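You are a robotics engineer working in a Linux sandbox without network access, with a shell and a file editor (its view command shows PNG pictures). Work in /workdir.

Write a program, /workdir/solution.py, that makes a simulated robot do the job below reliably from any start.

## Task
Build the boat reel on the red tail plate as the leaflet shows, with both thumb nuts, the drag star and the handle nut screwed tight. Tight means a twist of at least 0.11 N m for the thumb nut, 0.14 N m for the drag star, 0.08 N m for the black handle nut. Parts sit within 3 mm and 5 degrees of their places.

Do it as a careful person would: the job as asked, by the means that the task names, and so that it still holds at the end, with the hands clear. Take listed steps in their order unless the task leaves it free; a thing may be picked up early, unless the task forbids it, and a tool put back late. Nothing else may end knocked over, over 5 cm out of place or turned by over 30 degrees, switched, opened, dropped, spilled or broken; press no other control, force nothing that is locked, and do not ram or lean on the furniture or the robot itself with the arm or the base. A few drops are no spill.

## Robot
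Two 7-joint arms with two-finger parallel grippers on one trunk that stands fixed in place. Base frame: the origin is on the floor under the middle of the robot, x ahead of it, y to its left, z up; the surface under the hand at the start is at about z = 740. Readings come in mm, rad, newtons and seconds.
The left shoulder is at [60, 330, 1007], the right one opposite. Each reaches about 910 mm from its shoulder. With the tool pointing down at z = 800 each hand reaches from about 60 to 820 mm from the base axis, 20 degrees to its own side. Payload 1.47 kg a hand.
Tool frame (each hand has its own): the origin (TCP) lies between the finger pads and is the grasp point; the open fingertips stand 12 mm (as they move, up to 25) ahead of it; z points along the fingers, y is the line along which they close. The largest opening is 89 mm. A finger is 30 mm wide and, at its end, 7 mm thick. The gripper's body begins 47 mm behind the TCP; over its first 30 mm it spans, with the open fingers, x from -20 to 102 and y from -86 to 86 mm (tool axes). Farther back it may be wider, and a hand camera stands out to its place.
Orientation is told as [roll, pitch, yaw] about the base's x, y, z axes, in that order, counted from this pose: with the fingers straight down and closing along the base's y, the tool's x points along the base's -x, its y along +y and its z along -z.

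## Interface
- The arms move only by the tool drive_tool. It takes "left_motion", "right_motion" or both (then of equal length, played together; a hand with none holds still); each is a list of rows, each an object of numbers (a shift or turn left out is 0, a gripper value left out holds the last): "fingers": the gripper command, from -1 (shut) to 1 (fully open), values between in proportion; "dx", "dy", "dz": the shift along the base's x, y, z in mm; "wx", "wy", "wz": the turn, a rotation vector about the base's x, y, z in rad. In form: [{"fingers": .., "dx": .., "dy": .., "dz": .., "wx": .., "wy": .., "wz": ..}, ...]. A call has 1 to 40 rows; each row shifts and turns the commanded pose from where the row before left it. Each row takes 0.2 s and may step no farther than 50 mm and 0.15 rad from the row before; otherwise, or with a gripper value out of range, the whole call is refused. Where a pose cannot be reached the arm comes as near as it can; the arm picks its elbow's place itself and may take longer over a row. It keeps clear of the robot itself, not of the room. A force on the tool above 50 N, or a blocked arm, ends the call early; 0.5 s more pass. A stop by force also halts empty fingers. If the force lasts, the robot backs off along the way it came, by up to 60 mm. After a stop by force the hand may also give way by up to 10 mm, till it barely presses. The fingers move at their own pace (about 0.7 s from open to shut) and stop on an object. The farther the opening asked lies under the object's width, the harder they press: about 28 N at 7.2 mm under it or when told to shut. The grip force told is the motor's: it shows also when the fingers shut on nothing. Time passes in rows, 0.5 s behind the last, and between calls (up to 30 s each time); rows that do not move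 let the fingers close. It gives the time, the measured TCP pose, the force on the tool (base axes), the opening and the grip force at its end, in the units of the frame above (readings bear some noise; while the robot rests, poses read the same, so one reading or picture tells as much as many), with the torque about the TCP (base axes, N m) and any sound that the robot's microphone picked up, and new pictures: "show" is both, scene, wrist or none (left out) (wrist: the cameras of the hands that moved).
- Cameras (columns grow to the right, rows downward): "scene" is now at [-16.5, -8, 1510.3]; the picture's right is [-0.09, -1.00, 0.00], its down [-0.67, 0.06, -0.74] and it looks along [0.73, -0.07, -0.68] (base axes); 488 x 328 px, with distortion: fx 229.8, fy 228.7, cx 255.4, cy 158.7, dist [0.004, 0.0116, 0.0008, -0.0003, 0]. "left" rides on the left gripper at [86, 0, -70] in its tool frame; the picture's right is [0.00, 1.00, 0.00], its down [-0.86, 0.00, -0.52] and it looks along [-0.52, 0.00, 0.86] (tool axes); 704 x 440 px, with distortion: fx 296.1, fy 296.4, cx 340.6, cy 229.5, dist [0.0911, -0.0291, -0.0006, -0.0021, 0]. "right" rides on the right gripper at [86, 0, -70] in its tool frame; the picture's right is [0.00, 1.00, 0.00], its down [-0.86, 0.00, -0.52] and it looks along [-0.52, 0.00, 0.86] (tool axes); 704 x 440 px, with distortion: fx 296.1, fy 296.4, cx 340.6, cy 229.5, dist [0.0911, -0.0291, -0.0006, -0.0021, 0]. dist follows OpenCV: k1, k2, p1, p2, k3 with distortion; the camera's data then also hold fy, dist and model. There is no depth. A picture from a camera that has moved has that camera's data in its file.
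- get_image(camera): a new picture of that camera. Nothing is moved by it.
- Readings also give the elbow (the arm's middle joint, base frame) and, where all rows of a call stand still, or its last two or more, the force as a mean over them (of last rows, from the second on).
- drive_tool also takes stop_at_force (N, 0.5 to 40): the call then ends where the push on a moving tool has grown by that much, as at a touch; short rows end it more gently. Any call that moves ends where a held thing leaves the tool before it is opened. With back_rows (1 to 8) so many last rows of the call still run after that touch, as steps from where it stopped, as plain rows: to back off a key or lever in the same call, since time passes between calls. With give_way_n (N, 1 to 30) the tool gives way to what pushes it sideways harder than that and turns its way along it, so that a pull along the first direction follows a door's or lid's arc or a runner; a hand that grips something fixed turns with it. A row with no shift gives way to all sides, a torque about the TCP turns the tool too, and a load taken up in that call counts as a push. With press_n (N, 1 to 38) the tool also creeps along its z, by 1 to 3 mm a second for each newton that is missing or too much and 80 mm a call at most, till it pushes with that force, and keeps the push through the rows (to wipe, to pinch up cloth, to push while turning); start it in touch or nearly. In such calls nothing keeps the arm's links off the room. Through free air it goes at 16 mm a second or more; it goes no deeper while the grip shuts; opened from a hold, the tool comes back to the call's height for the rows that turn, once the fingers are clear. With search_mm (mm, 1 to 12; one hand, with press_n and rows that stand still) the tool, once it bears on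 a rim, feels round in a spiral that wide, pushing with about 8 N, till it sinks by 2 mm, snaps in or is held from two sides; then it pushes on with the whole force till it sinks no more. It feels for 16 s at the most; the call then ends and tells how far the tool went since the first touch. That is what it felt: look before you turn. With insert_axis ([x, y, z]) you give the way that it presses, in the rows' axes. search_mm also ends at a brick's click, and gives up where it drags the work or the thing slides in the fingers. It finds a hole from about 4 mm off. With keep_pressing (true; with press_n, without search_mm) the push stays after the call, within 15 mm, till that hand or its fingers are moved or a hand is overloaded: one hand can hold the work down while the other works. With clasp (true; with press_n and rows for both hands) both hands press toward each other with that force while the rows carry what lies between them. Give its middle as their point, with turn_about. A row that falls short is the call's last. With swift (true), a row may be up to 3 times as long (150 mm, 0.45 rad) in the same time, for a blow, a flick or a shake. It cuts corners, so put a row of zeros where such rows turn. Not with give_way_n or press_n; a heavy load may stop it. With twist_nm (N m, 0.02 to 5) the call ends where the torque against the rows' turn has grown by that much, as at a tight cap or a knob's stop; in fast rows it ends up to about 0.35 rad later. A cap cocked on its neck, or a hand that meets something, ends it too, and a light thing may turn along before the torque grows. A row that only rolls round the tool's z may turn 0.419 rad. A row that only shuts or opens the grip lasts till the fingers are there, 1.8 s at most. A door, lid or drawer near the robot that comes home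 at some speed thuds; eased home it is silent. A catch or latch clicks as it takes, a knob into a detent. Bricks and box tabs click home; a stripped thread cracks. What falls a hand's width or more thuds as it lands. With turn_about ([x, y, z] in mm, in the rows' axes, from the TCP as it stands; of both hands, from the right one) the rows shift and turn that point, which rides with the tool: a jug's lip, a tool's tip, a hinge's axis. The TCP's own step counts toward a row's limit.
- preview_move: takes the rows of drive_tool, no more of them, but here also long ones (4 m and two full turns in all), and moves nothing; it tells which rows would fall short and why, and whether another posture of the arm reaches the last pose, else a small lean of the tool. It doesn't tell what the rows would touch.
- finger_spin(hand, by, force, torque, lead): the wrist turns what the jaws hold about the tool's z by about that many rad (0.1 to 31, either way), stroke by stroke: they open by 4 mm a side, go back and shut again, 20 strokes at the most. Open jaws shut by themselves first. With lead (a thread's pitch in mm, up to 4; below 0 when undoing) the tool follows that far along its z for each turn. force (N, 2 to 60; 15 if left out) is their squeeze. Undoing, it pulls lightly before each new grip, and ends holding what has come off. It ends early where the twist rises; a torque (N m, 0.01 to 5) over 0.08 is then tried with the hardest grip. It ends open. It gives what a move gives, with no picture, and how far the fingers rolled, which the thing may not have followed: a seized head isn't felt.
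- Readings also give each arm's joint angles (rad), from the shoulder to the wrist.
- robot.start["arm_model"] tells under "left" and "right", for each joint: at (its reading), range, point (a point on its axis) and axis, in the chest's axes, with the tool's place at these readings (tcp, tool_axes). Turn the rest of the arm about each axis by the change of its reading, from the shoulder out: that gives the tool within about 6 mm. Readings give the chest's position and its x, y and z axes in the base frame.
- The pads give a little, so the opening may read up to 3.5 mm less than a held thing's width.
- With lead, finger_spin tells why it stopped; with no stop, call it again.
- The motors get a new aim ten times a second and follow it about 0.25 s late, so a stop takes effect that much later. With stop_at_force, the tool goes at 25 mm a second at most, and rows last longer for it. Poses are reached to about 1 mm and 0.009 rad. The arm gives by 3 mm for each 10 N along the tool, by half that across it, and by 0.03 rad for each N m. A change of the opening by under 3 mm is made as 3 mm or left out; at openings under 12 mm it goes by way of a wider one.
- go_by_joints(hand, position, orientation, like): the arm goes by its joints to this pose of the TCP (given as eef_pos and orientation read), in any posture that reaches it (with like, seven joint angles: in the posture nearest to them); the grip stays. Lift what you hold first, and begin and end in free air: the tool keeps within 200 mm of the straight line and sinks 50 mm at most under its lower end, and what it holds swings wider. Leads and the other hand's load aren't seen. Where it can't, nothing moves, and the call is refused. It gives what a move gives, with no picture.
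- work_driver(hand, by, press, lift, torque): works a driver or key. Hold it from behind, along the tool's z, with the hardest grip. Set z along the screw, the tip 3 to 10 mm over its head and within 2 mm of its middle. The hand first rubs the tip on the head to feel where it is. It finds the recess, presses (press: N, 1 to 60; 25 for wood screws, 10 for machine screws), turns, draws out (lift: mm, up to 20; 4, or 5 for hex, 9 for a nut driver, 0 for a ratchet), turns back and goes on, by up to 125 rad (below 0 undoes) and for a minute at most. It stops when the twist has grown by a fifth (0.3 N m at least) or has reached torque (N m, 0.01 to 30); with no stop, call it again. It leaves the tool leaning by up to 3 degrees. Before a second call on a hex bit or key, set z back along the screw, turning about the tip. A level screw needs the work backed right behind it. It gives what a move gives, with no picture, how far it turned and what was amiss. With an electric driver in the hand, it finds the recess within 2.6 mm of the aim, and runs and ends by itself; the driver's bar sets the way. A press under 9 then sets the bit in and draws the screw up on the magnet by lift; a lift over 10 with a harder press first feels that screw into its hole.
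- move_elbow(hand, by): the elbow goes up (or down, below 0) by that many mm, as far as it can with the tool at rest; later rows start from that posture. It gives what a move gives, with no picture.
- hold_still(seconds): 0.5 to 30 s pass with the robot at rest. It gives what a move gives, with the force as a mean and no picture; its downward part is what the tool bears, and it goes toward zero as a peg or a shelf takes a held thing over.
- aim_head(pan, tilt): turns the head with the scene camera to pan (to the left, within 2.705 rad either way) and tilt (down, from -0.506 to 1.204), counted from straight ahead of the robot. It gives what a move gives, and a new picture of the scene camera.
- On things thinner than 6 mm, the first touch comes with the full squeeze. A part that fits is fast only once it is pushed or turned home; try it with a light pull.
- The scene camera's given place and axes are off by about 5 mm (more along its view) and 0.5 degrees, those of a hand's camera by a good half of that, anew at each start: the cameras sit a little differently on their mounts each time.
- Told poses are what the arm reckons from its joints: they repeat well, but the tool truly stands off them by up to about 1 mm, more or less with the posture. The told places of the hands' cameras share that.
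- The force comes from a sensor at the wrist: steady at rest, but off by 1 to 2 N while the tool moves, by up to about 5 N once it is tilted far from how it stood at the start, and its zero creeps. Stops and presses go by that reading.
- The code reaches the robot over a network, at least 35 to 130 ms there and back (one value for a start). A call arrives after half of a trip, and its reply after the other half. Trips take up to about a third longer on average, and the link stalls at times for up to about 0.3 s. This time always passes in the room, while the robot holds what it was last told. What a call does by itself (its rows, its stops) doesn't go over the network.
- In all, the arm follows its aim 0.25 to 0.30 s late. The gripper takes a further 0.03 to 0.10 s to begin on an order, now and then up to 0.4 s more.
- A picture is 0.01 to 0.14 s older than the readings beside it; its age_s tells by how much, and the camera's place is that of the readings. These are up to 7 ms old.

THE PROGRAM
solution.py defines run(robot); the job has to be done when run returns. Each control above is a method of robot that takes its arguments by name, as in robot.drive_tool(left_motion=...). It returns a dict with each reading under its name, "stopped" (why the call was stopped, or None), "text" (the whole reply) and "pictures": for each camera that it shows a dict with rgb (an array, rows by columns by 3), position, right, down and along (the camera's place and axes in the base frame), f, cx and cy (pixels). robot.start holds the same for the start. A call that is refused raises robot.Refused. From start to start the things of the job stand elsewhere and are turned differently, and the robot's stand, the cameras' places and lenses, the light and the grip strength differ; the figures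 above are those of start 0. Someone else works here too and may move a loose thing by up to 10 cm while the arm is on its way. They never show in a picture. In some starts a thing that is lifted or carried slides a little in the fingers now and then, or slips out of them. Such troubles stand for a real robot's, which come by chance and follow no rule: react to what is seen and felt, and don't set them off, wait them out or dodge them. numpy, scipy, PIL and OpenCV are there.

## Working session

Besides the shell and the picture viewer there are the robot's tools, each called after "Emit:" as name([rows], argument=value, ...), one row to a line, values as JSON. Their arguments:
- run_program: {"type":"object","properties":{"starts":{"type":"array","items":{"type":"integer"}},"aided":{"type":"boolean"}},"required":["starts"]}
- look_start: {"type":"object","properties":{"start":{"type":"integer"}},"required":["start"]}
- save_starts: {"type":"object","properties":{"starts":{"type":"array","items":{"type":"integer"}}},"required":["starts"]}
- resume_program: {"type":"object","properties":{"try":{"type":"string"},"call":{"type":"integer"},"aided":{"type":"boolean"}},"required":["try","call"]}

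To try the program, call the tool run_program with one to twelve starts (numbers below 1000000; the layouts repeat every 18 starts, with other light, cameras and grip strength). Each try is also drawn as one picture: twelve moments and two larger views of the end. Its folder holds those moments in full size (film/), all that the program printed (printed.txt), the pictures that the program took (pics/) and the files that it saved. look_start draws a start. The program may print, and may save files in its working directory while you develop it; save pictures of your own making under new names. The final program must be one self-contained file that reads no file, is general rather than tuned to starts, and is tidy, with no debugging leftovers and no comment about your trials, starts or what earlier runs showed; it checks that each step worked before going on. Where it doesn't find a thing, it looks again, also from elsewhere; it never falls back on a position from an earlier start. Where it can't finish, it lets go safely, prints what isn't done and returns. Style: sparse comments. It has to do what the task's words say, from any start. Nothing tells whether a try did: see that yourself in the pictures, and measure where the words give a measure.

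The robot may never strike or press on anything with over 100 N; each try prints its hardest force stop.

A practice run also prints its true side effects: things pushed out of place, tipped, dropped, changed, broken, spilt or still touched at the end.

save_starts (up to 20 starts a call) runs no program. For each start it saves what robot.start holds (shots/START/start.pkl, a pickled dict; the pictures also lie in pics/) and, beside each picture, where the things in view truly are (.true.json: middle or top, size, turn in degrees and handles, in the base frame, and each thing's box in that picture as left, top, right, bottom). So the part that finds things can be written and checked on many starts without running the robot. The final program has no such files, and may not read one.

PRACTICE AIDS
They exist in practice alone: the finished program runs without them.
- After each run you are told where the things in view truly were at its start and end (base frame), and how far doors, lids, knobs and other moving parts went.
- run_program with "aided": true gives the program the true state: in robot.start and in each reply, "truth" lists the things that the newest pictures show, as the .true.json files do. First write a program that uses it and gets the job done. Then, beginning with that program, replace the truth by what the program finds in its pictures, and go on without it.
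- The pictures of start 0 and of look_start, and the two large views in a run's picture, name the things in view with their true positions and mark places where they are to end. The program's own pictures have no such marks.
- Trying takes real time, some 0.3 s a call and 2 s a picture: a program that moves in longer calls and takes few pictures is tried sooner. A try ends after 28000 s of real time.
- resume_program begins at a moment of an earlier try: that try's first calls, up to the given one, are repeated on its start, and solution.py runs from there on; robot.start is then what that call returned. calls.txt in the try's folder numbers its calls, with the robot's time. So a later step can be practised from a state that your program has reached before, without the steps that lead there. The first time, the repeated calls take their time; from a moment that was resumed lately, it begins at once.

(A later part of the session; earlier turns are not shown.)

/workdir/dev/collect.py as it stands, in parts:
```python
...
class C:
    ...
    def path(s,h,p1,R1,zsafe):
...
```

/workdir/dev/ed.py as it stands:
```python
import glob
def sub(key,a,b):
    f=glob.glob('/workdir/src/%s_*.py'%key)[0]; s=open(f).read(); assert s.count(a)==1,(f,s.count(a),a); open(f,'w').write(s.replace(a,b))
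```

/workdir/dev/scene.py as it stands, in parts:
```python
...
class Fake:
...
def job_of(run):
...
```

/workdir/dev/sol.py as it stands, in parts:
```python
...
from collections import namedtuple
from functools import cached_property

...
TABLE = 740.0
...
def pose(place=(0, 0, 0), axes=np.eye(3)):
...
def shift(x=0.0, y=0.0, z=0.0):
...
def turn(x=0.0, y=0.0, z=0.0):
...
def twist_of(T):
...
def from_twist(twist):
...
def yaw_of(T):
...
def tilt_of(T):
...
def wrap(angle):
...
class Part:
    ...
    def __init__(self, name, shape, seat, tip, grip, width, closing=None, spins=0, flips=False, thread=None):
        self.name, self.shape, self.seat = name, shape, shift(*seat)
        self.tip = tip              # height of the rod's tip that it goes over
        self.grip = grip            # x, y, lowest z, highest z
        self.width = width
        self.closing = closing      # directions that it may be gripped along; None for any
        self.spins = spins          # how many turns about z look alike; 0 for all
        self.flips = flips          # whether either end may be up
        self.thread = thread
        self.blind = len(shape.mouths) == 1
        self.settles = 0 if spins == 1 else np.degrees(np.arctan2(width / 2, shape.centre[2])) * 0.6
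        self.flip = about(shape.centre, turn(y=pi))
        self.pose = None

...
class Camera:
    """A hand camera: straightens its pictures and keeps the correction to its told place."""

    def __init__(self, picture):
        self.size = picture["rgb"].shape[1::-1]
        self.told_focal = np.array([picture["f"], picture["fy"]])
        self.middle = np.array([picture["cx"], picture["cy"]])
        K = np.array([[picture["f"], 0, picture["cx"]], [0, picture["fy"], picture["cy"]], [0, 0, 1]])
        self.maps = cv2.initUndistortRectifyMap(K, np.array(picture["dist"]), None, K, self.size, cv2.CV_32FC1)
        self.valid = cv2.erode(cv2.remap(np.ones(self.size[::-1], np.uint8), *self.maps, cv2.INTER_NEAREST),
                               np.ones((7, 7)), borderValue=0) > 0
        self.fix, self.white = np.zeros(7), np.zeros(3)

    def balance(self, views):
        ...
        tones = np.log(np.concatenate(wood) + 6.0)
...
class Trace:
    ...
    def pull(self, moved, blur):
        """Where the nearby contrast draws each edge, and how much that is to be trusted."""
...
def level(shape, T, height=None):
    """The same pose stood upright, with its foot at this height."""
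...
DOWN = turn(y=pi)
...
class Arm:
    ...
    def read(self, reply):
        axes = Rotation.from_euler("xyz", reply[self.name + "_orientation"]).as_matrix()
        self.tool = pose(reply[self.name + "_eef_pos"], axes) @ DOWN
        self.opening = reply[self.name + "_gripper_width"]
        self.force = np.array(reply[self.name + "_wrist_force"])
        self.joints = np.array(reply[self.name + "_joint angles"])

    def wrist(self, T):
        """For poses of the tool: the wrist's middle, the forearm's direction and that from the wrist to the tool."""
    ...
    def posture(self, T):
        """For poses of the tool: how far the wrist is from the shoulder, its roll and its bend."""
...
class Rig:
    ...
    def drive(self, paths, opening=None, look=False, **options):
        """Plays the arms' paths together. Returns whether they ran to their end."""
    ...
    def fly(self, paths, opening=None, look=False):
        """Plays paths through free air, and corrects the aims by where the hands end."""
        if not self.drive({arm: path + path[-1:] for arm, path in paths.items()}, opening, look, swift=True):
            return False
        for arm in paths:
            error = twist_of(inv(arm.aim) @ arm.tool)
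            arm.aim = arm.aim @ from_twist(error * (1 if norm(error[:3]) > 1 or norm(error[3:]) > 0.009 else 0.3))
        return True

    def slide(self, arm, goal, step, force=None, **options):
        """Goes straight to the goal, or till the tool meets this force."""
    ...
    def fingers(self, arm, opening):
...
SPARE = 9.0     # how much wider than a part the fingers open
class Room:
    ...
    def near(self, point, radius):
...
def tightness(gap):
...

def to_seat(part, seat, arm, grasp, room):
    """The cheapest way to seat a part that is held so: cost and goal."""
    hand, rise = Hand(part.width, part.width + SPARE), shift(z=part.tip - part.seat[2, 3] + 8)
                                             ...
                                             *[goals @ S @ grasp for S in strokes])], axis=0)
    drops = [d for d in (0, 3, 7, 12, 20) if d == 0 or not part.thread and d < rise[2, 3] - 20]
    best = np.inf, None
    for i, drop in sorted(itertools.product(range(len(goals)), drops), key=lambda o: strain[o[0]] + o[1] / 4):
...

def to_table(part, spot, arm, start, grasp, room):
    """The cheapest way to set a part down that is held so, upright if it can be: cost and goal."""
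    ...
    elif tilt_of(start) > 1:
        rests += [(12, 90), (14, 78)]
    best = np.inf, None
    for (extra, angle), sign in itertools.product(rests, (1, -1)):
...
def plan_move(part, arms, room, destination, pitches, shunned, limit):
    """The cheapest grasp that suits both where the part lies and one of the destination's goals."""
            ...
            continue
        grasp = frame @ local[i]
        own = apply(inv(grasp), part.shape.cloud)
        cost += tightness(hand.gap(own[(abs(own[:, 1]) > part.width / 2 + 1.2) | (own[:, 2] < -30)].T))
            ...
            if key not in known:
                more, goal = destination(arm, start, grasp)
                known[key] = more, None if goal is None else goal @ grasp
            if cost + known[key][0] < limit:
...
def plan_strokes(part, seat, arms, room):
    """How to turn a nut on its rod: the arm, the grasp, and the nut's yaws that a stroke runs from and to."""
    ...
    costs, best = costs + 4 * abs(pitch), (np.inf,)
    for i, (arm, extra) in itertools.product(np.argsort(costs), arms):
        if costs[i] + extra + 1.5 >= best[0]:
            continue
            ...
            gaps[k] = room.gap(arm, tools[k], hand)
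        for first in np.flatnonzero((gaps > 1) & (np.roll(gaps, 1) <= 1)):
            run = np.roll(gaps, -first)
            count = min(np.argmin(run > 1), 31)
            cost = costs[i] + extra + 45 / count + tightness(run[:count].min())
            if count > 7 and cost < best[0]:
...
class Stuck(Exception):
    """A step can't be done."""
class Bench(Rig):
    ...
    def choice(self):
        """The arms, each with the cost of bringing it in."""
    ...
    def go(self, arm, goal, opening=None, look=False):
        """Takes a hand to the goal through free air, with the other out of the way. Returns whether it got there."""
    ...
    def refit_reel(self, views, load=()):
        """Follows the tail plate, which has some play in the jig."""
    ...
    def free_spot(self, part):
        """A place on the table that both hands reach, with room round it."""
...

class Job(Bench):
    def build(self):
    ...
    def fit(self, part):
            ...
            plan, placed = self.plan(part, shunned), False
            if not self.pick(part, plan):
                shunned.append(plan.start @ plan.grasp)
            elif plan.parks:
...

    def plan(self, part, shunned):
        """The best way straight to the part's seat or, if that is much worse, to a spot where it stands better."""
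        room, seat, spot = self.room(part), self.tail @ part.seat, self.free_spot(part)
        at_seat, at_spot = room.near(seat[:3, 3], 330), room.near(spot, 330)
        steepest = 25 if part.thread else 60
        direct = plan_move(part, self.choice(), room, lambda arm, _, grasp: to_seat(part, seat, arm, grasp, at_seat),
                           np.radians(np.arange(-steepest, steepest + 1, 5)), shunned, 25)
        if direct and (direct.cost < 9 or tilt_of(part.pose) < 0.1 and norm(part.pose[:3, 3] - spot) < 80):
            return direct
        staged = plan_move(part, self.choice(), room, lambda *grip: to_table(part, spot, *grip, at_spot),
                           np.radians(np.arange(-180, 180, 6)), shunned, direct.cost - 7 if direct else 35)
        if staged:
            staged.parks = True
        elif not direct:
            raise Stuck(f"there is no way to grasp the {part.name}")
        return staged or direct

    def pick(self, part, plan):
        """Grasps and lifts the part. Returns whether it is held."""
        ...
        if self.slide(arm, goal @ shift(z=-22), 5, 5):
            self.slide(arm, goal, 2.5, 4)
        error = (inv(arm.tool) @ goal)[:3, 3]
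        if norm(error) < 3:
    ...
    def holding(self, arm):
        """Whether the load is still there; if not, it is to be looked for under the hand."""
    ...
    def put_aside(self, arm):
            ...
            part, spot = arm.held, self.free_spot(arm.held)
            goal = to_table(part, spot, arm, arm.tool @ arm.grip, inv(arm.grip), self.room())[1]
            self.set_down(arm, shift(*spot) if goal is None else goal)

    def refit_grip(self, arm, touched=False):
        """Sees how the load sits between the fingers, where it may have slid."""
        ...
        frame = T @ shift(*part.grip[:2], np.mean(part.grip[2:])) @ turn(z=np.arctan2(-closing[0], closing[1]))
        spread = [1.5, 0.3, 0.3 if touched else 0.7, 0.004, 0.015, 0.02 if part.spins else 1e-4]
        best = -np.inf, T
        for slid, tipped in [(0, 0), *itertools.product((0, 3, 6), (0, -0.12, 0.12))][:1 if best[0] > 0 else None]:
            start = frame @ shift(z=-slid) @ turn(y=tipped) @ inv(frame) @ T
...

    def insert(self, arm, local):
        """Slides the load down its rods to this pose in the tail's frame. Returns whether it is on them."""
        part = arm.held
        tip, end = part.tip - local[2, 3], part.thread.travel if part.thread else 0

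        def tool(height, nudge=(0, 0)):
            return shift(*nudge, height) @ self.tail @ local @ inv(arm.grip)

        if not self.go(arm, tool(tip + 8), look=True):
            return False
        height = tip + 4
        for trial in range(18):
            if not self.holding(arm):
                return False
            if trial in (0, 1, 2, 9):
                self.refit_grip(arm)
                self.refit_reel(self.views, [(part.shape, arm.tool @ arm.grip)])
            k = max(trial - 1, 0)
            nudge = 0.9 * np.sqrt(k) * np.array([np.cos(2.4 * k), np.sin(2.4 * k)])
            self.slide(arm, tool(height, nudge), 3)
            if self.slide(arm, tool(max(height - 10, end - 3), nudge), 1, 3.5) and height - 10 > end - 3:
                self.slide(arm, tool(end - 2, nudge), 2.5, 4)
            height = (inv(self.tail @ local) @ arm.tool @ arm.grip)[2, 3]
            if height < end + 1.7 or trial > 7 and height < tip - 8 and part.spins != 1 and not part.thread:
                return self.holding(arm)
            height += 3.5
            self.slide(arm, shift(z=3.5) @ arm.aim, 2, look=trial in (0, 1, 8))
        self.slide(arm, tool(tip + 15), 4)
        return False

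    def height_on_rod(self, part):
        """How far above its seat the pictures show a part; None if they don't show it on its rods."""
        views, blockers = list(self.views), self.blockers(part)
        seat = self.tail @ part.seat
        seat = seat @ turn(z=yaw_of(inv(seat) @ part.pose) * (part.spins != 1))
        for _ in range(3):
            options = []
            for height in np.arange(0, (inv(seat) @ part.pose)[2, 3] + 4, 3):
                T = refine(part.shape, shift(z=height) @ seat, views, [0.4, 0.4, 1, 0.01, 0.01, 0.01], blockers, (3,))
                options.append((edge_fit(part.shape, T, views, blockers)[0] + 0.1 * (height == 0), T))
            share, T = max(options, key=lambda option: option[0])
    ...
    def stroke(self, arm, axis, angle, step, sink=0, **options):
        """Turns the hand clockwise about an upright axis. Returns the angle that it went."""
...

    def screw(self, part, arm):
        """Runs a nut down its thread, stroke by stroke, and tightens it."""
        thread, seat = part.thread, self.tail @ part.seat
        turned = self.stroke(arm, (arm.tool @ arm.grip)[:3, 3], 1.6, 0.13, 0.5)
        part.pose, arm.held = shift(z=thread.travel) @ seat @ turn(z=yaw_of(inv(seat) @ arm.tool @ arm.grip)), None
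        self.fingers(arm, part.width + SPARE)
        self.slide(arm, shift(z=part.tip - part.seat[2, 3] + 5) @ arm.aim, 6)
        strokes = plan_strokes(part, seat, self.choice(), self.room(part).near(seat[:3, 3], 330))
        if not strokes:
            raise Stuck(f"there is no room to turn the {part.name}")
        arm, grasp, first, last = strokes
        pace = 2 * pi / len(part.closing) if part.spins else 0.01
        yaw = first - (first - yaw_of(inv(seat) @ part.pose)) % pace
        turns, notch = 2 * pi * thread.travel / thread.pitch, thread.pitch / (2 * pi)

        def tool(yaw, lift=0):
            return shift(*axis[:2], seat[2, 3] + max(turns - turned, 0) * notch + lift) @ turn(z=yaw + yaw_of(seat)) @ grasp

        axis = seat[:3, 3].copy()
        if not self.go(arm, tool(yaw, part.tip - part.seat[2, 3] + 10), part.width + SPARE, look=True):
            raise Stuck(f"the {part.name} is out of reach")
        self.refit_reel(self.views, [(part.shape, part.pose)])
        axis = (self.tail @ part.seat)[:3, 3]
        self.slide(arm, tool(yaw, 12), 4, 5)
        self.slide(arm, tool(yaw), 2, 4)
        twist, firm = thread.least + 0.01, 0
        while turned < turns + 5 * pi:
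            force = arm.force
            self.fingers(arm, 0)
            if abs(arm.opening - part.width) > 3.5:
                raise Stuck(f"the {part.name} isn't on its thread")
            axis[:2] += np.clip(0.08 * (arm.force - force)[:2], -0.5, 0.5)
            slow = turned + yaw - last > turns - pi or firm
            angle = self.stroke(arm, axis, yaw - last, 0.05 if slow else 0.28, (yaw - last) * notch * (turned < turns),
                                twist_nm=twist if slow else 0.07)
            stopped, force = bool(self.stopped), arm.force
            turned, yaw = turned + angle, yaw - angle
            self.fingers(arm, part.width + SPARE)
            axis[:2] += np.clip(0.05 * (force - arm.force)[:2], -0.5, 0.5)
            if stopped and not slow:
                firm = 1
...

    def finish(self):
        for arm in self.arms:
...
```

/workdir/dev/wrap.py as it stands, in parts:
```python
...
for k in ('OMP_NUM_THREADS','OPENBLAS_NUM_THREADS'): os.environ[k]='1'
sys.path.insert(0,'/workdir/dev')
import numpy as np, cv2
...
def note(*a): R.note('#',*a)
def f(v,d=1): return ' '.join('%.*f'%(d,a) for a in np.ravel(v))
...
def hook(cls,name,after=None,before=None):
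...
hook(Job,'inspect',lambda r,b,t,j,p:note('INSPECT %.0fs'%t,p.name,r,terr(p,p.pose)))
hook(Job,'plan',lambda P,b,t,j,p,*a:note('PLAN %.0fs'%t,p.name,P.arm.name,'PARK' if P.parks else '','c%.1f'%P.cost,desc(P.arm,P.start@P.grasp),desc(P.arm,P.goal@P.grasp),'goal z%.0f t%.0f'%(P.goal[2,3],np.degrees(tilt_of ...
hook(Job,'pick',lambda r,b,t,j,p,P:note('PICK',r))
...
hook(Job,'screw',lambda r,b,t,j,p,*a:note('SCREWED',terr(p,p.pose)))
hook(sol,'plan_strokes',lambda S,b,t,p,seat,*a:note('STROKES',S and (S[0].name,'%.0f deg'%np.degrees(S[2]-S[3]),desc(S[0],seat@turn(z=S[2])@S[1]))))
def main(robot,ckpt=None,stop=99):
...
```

View /workdir/runs/017_start10/film.png

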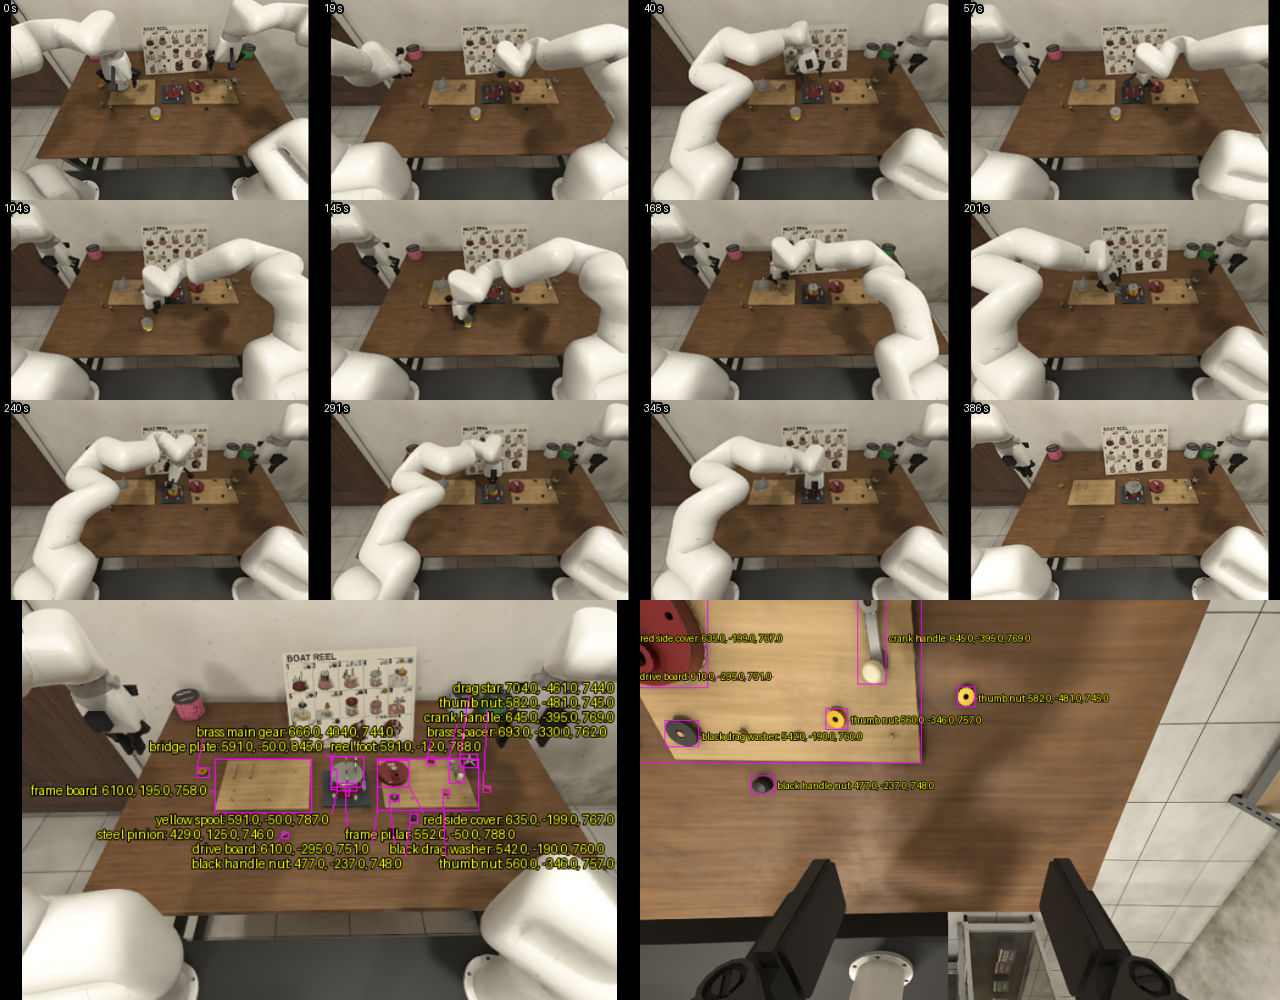

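```bash
cd /workdir; python3 - <<'E'
import sys,re; sys.path.insert(0,'/workdir/dev')
from ed import sub
# bounded destination search
sub('f','''def to_seat(part, seat, arm, grasp, room):
    """The cheapest way to seat a part that is held so: cost and goal."""''','''def to_seat(part, seat, room, arm, start, grasp, limit):
    """The cheapest way to seat a part that is held so: cost and goal."""''')
sub('f','''rise[2, 3] - 20]
    best = np.inf, None''','''rise[2, 3] - 20]
    best = limit, None''')
sub('f','def to_table(part, spot, arm, start, grasp, room):','def to_table(part, spot, room, arm, start, grasp, limit=np.inf):')
sub('f','''(14, 78)]
    best = np.inf, None''','''(14, 78)]
    best = limit, None''')
sub('f','''        grasp = frame @ local[i]
''','''        grasp, left = frame @ local[i], limit - cost
''')
sub('f','''                more, goal = destination(arm, start, grasp)
                known[key] = more, None if goal is None else goal @ grasp''','''                more, goal = destination(arm, start, grasp, left)
                known[key] = (np.inf, None) if goal is None else (more, goal @ grasp)''')
sub('f','''        for first in np.flatnonzero((gaps > 1) & (np.roll(gaps, 1) <= 1)):
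            run = np.roll(gaps, -first)
            count = min(np.argmin(run > 1), 31)
            cost = costs[i] + extra + 45 / count + tightness(run[:count].min())''','''        for first in np.flatnonzero((gaps > 1.8) & (np.roll(gaps, 1) <= 1.8)):
            run = np.roll(gaps, -first)
            count = min(np.argmin(run > 1.8), 31)
            cost = costs[i] + extra + 45 / count + tightness(np.median(run[:count]))''')
sub('f','for i, (arm, extra) in itertools.product(np.argsort(costs), arms):\n        if costs[i] + extra + 1.5 >= best[0]:','for i, (arm, extra) in itertools.product(np.argsort(costs), arms):\n        if costs[i] + extra + 2.2 >= best[0]:')
sub('a','from functools import cached_property','from functools import cached_property, partial')
sub('e','''        """Plays paths through free air, and corrects the aims by where the hands end."""
        if not self.drive({arm: path + path[-1:] for arm, path in paths.items()}, opening, look, swift=True):
            return False
        for arm in paths:
            error = twist_of(inv(arm.aim) @ arm.tool)
            arm.aim = arm.aim @ from_twist(error * (1 if norm(error[:3]) > 1 or norm(error[3:]) > 0.009 else 0.3))
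        return True
''','''        """Plays paths through free air."""
        if not self.drive({arm: path + path[-1:] for arm, path in paths.items()}, opening, look, swift=True):
            return False
        for arm in paths:
            arm.trim()
        return True
''')
sub('e','''    def wrist(self, T):''','''    def trim(self):
        """Corrects the aim by where the free hand stands."""
        error = twist_of(inv(self.aim) @ self.tool)
        self.aim = self.aim @ from_twist(error * (1 if norm(error[:3]) > 2 or norm(error[3:]) > 0.015 else 0.35))

    def wrist(self, T):''')
s=open('src/h_job.py').read()
a=s.index('    def plan(self'); b=s.index('    def pick(self')
s=s[:a]+'''    def plan(self, part, shunned):
        """The best way straight to the part's seat or, if that is much worse, to a spot where it stands better."""
        room, seat, spot = self.room(part), self.tail @ part.seat, self.free_spot(part)
        steepest = 25 if part.thread else 60
        direct = plan_move(part, self.choice(), room, partial(to_seat, part, seat, room.near(seat[:3, 3], 330)),
                           np.radians(np.arange(-steepest, steepest + 1, 5)), shunned, 25)
        if direct and (direct.cost < 9 or tilt_of(part.pose) < 0.1 and norm(part.pose[:3, 3] - spot) < 80):
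            return direct
        staged = plan_move(part, self.choice(), room, partial(to_table, part, spot, room.near(spot, 330)),
                           np.radians(np.arange(-180, 180, 6)), shunned, direct.cost - 7 if direct else 35)
        if staged:
            staged.parks = True
        return staged or direct

'''+s[b:]
s=s.replace('to_table(part, spot, arm, arm.tool @ arm.grip, inv(arm.grip), self.room())','to_table(part, spot, self.room(), arm, arm.tool @ arm.grip, inv(arm.grip))')
s=s.replace('''            if not self.pick(part, plan):
''','''            if not plan:
                part.pose = None
            elif not self.pick(part, plan):
''')
s=s.replace('''            self.slide(arm, goal, 2.5, 4)
''','''            arm.trim()
            self.slide(arm, goal, 2.5, 4)
''')
s=s.replace('def refit_grip(self, arm, touched=False):','def refit_grip(self, arm):').replace('0.3 if touched else 0.7','0.7')
s=s.replace('''itertools.product((0, 3, 6), (0, -0.12, 0.12))][:1 if best[0] > 0 else None]:''','''itertools.product((0, 3, 6), (0, -0.12, 0.12))]:''')
a=s.index('    def insert(self'); b=s.index('    def height_on_rod')
s=s[:a]+'''    def insert(self, arm, local):
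        """Slides the load down its rods to this pose in the tail's frame. Returns whether it is on them."""
        part = arm.held
        tip, end = part.tip - local[2, 3], part.thread.travel if part.thread else 0

        def tool(height, nudge=(0, 0)):
            return shift(*nudge, height) @ self.tail @ local @ inv(arm.grip)

        if not self.go(arm, tool(tip + 8), look=True):
            return False
        height, weight = tip + 4, arm.force[2]
        for trial in range(18):
            if not self.holding(arm):
                return False
            if trial in (0, 1, 2, 9):
                self.refit_grip(arm)
                self.refit_reel(self.views, [(part.shape, arm.tool @ arm.grip)])
            k = max(trial - 1, 0)
            nudge = 0.9 * np.sqrt(k) * np.array([np.cos(2.4 * k), np.sin(2.4 * k)])
            self.slide(arm, tool(height, nudge), 3)
            if height > tip:
                arm.trim()
                self.slide(arm, tool(height - 1, nudge), 3)
            self.slide(arm, tool(end - 2.5, nudge), 1.2, 3.5 if height > tip else min(4 + trial, 9))
            height = (inv(self.tail @ local) @ arm.tool @ arm.grip)[2, 3]
            if part.thread:
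                if height < end + 2 and self.bites(arm, weight, height < tip - 2.5):
                    return True
            elif height < 1.7 or trial > 4 and height < tip - 8 and part.spins != 1:
                return self.holding(arm)
            height += 3.5
            self.slide(arm, tool(height, nudge), 2, look=trial in (0, 1, 8))
        self.slide(arm, tool(tip + 15), 4)
        return False

    def bites(self, arm, weight, on_rod):
        """Starts a nut on its thread, and tries it with a light pull."""
        axis = (arm.tool @ arm.grip)[:3, 3]
        self.stroke(arm, axis, FIRST_TURN, 0.13, 0.5)
        self.slide(arm, shift(z=3) @ arm.aim, 1)
        if self.holding(arm) and (arm.force[2] < weight - 1.2 or on_rod):
            return self.slide(arm, shift(z=-2.5) @ arm.aim, 1)
        self.stroke(arm, axis, -FIRST_TURN, 0.13)
        return False

'''+s[b:]
s=s.replace('''            height += 3.5
            self.slide(arm, tool(height, nudge), 2, look''','''            if not self.holding(arm):
                return False
            height += 3.5
            self.slide(arm, tool(height, nudge), 2, look''')
a=s.index('    def screw(self'); b=s.index('    def finish')
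s=s[:a]+'''    def screw(self, part, arm):
        """Lets go of a started nut, takes it again for long strokes and screws it home."""
        seat, rise = self.tail @ part.seat, part.tip - part.seat[2, 3] + 8
        yaw = yaw_of(inv(seat) @ arm.tool @ arm.grip)
        part.pose, arm.held = shift(z=part.thread.travel) @ seat @ turn(z=yaw), None
        self.fingers(arm, part.width + SPARE)
        self.slide(arm, shift(z=rise) @ arm.aim, 6)
        strokes = plan_strokes(part, seat, self.choice(), self.room(part).near(seat[:3, 3], 330))
        if not strokes:
            raise Stuck(f"there is no room to turn the {part.name}")
        arm, grasp, first, last = strokes
        yaw = first - (first - yaw) % part.pace
        if not self.go(arm, shift(z=rise) @ seat @ turn(z=yaw) @ grasp, part.width + SPARE, look=True):
            raise Stuck(f"the {part.name} is out of reach")
        self.refit_reel(self.views, [(part.shape, part.pose)])
        tight = self.run_down(part, arm, grasp, yaw, first, last)
        self.slide(arm, shift(z=rise + 10) @ arm.aim, 6, look=True)
        if not tight:
            raise Stuck(f"the {part.name} doesn't get tight")

    def run_down(self, part, arm, grasp, yaw, first, last):
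        """Turns a nut, between these yaws at a stroke, till it bears the twist. Returns whether it does."""
        thread, seat = part.thread, self.tail @ part.seat
        lead = thread.pitch / (2 * pi)
        left, twist, slipped, stopped = thread.travel / lead - FIRST_TURN, thread.least + 0.01, 0, False

        def nut(yaw, left):
            return shift(z=max(left, 0) * lead) @ seat @ turn(z=yaw)

        self.slide(arm, nut(yaw, left) @ grasp, 2, 4)
        while left > -5 * pi and slipped < 3:
            free = arm.force
            self.fingers(arm, 0)
            if abs(arm.opening - part.width) > 3.5:
                self.fingers(arm, part.width + SPARE)
                return False
            seat[:2, 3] += np.clip(0.08 * (arm.force - free)[:2], -0.5, 0.5)
            angle, slow = yaw - last, stopped or left - (yaw - last) < 0.8 * pi
            angle = self.stroke(arm, seat[:3, 3], angle, 0.05 if slow else 0.28, np.clip(left, 0, angle) * lead,
                                twist_nm=twist if slow else 0.07)
            stopped, bound = bool(self.stopped), arm.force
            left, yaw = left - angle, yaw - angle
            part.pose = nut(yaw, left)
            self.fingers(arm, part.width + SPARE)
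            seat[:2, 3] += np.clip(0.05 * (bound - arm.force)[:2], -0.5, 0.5)
            if twist == thread.twist:
                if stopped and angle < 0.35:
                    break
                slipped += angle
            elif stopped and slow and angle < 0.35:
                twist = thread.twist
            back = (first - yaw) // part.pace * part.pace * (not stopped or yaw - last < 0.9)
            arm.trim()
            self.fly({arm: [nut(yaw + u * back, left) @ grasp for u in np.linspace(0, 1, int(back / 0.36) + 2)]})
            yaw += back
        part.pose = self.tail @ part.seat @ turn(z=yaw)
        return twist == thread.twist

'''+s[b:]
s=s.replace('''class Job(Bench):''','''FIRST_TURN = 1.6


class Job(Bench):''')
open('src/h_job.py','w').write(s)
sub('b','''        self.blind =''','''        self.pace = 2 * pi / len(closing) if spins == 5 else 0.01     # the turn from one grip on it to the next
        self.blind =''')
s=open('dev/wrap.py').read()
s=s.replace("hook(Job,'plan',lambda P,b,t,j,p,*a:note('PLAN","hook(Job,'plan',lambda P,b,t,j,p,*a:note('PLAN NONE') if not P else note('PLAN")
s=s.replace("hook(sol,'plan_strokes'","hook(Job,'bites',lambda r,b,t,j,a,w,o:note('BITES',r,'w%.1f'%w,o))\nhook(Job,'stroke',lambda r,b,t,j,a,ax,an,st,*x,**k:note('stroke %.2f/%.2f'%(r,an),st,k.get('twist_nm',''),'STOP' if j.stopped else '',f(ax[:2]),'F',f(a.force)))\nhook(sol,'plan_strokes'")
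open('dev/wrap.py','w').write(s)
E
cat > /tmp/dry.py <<'E'
# dry run of screw() on a kinematic fake robot
import sys; sys.path.insert(0,'/workdir/dev')
from scene import *
import sol
class Kin:
    start=Fake.start; Refused=ValueError
    def __init__(s): s.T={}; s.w={'left':89,'right':89}; s.turned=0; s.t=0; s.n=0
    def reply(s,stopped=None,show='none'):
        r=dict(s.start); r['stopped']=stopped; r['pictures']={h:s.start['pictures'][h] for h in s.moved} if show=='wrist' else {}
        for h,T in s.T.items():
            a=next(a for a in s.job.arms if a.name==h)
            r[h+'_eef_pos']=T[:3,3]; r[h+'_orientation']=Rotation.from_matrix((T@DOWN)[:3,:3]).as_euler('xyz'); r[h+'_gripper_width']=s.w[h]; r[h+'_joint angles']=[0,0,0,0,0,1,a.side*a.posture(T)[1]]
        return r
    def drive_tool(s,show,**k):
        s.moved=[h for h in s.T if h+'_motion' in k]; s.n+=1; s.t+=0.6
        for h in s.moved:
            assert 1<=len(k[h+'_motion'])<=40
            for row in k[h+'_motion']:
                d=np.array([row[c] for c in('dx','dy','dz')]); w=np.array([row[c] for c in('wx','wy','wz')]); m=3 if k.get('swift') else 1; s.t+=0.2
                assert norm(d)<=50*m and norm(w)<=0.15*m,(d,w,k.keys())
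                if 'fingers' in row: s.w[h]=max(44.4*(row['fingers']+1),s.width); s.t+=0.5
                T=s.T[h]; s.T[h]=pose(T[:3,3]+d,(turn(*w)@T)[:3,:3])
                if 'twist_nm' in k:
                    s.turned-=w[2]
                    if (s.turned-s.seat)*s.k>k['twist_nm']: s.turned+=w[2]; return s.reply('twist',show)
        return s.reply(None,show)
    def go_by_joints(s,hand,**k): s.T[hand]=next(a for a in s.job.arms if a.name==hand).home; return s.reply()
for run in ('007_start1','007_start9'):
    j=job_of(run); K=j.robot=Kin(); K.job=j; K.T={a.name:a.home for a in j.arms}
    j.refit_reel=lambda *a:None; j.refit_grip=lambda *a:None; j.find=lambda p:None; j.height_on_rod=lambda p:(setattr(p,'pose',j.tail@p.seat),0)[1]
    sol.refine=lambda s,T,*a,**k:T; sol.edge_fit=lambda *a:(1,99)
    if '9' in run: j.parts[3].pose=shift(719,38,740); j.parts[-1].pose=shift(578,-330,740)
    sd=j.set_down
    def set_down(arm,goal):
        p=arm.held; sd(arm,goal); p.pose=level(p.shape,goal,TABLE) if tilt_of(goal)<0.6 else goal
    j.set_down=set_down
    b=j.bites; j.bites=lambda a,w,o:b(a,w,True)
    for p in j.parts:
        K.width=p.width; t=K.t; c=time.time(); n=K.n
        if p.thread: K.turned=1.6; K.seat=2*pi*p.thread.travel/p.thread.pitch; K.k=0.08 if 'thumb' in p.name else 0.6
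        j.fit(p); print(p.name,'robot %.0f s, %d calls, cpu %.0f'%(K.t-t,K.n-n,time.time()-c), '%.3f'%((K.turned-K.seat)*K.k) if p.thread else '')
    j.finish()
E
export OMP_NUM_THREADS=1 OPENBLAS_NUM_THREADS=1; python3 /tmp/dry.py
```

```text
spool robot 30 s, 12 calls, cpu 8 
foot robot 57 s, 23 calls, cpu 4 
pillar robot 37 s, 12 calls, cpu 3 
pillar robot 37 s, 13 calls, cpu 2 
bridge plate robot 27 s, 11 calls, cpu 1 
pinion robot 24 s, 11 calls, cpu 1 
main gear robot 31 s, 12 calls, cpu 1 
drag washer robot 29 s, 12 calls, cpu 2 
spacer robot 33 s, 13 calls, cpu 1 
side cover robot 32 s, 12 calls, cpu 1 
thumb nut robot 200 s, 102 calls, cpu 5 0.139
thumb nut robot 198 s, 102 calls, cpu 4 0.139
drag star robot 162 s, 69 calls, cpu 1 0.195
crank robot 25 s, 11 calls, cpu 0 
handle nut robot 186 s, 81 calls, cpu 1 0.091
spool robot 32 s, 12 calls, cpu 8 
foot robot 33 s, 13 calls, cpu 1 
pillar robot 33 s, 12 calls, cpu 5 
pillar robot 33 s, 12 calls, cpu 2 
bridge plate robot 27 s, 11 calls, cpu 2 
pinion robot 25 s, 11 calls, cpu 3 
main gear robot 36 s, 13 calls, cpu 3 
drag washer robot 29 s, 12 calls, cpu 2 
spacer robot 30 s, 12 calls, cpu 1 
side cover robot 32 s, 12 calls, cpu 1 
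thumb nut robot 240 s, 126 calls, cpu 6 0.138
thumb nut robot 200 s, 102 calls, cpu 4 0.139
drag star robot 186 s, 79 calls, cpu 2 0.172
crank robot 25 s, 11 calls, cpu 0 
handle nut robot 187 s, 81 calls, cpu 1 0.118
```

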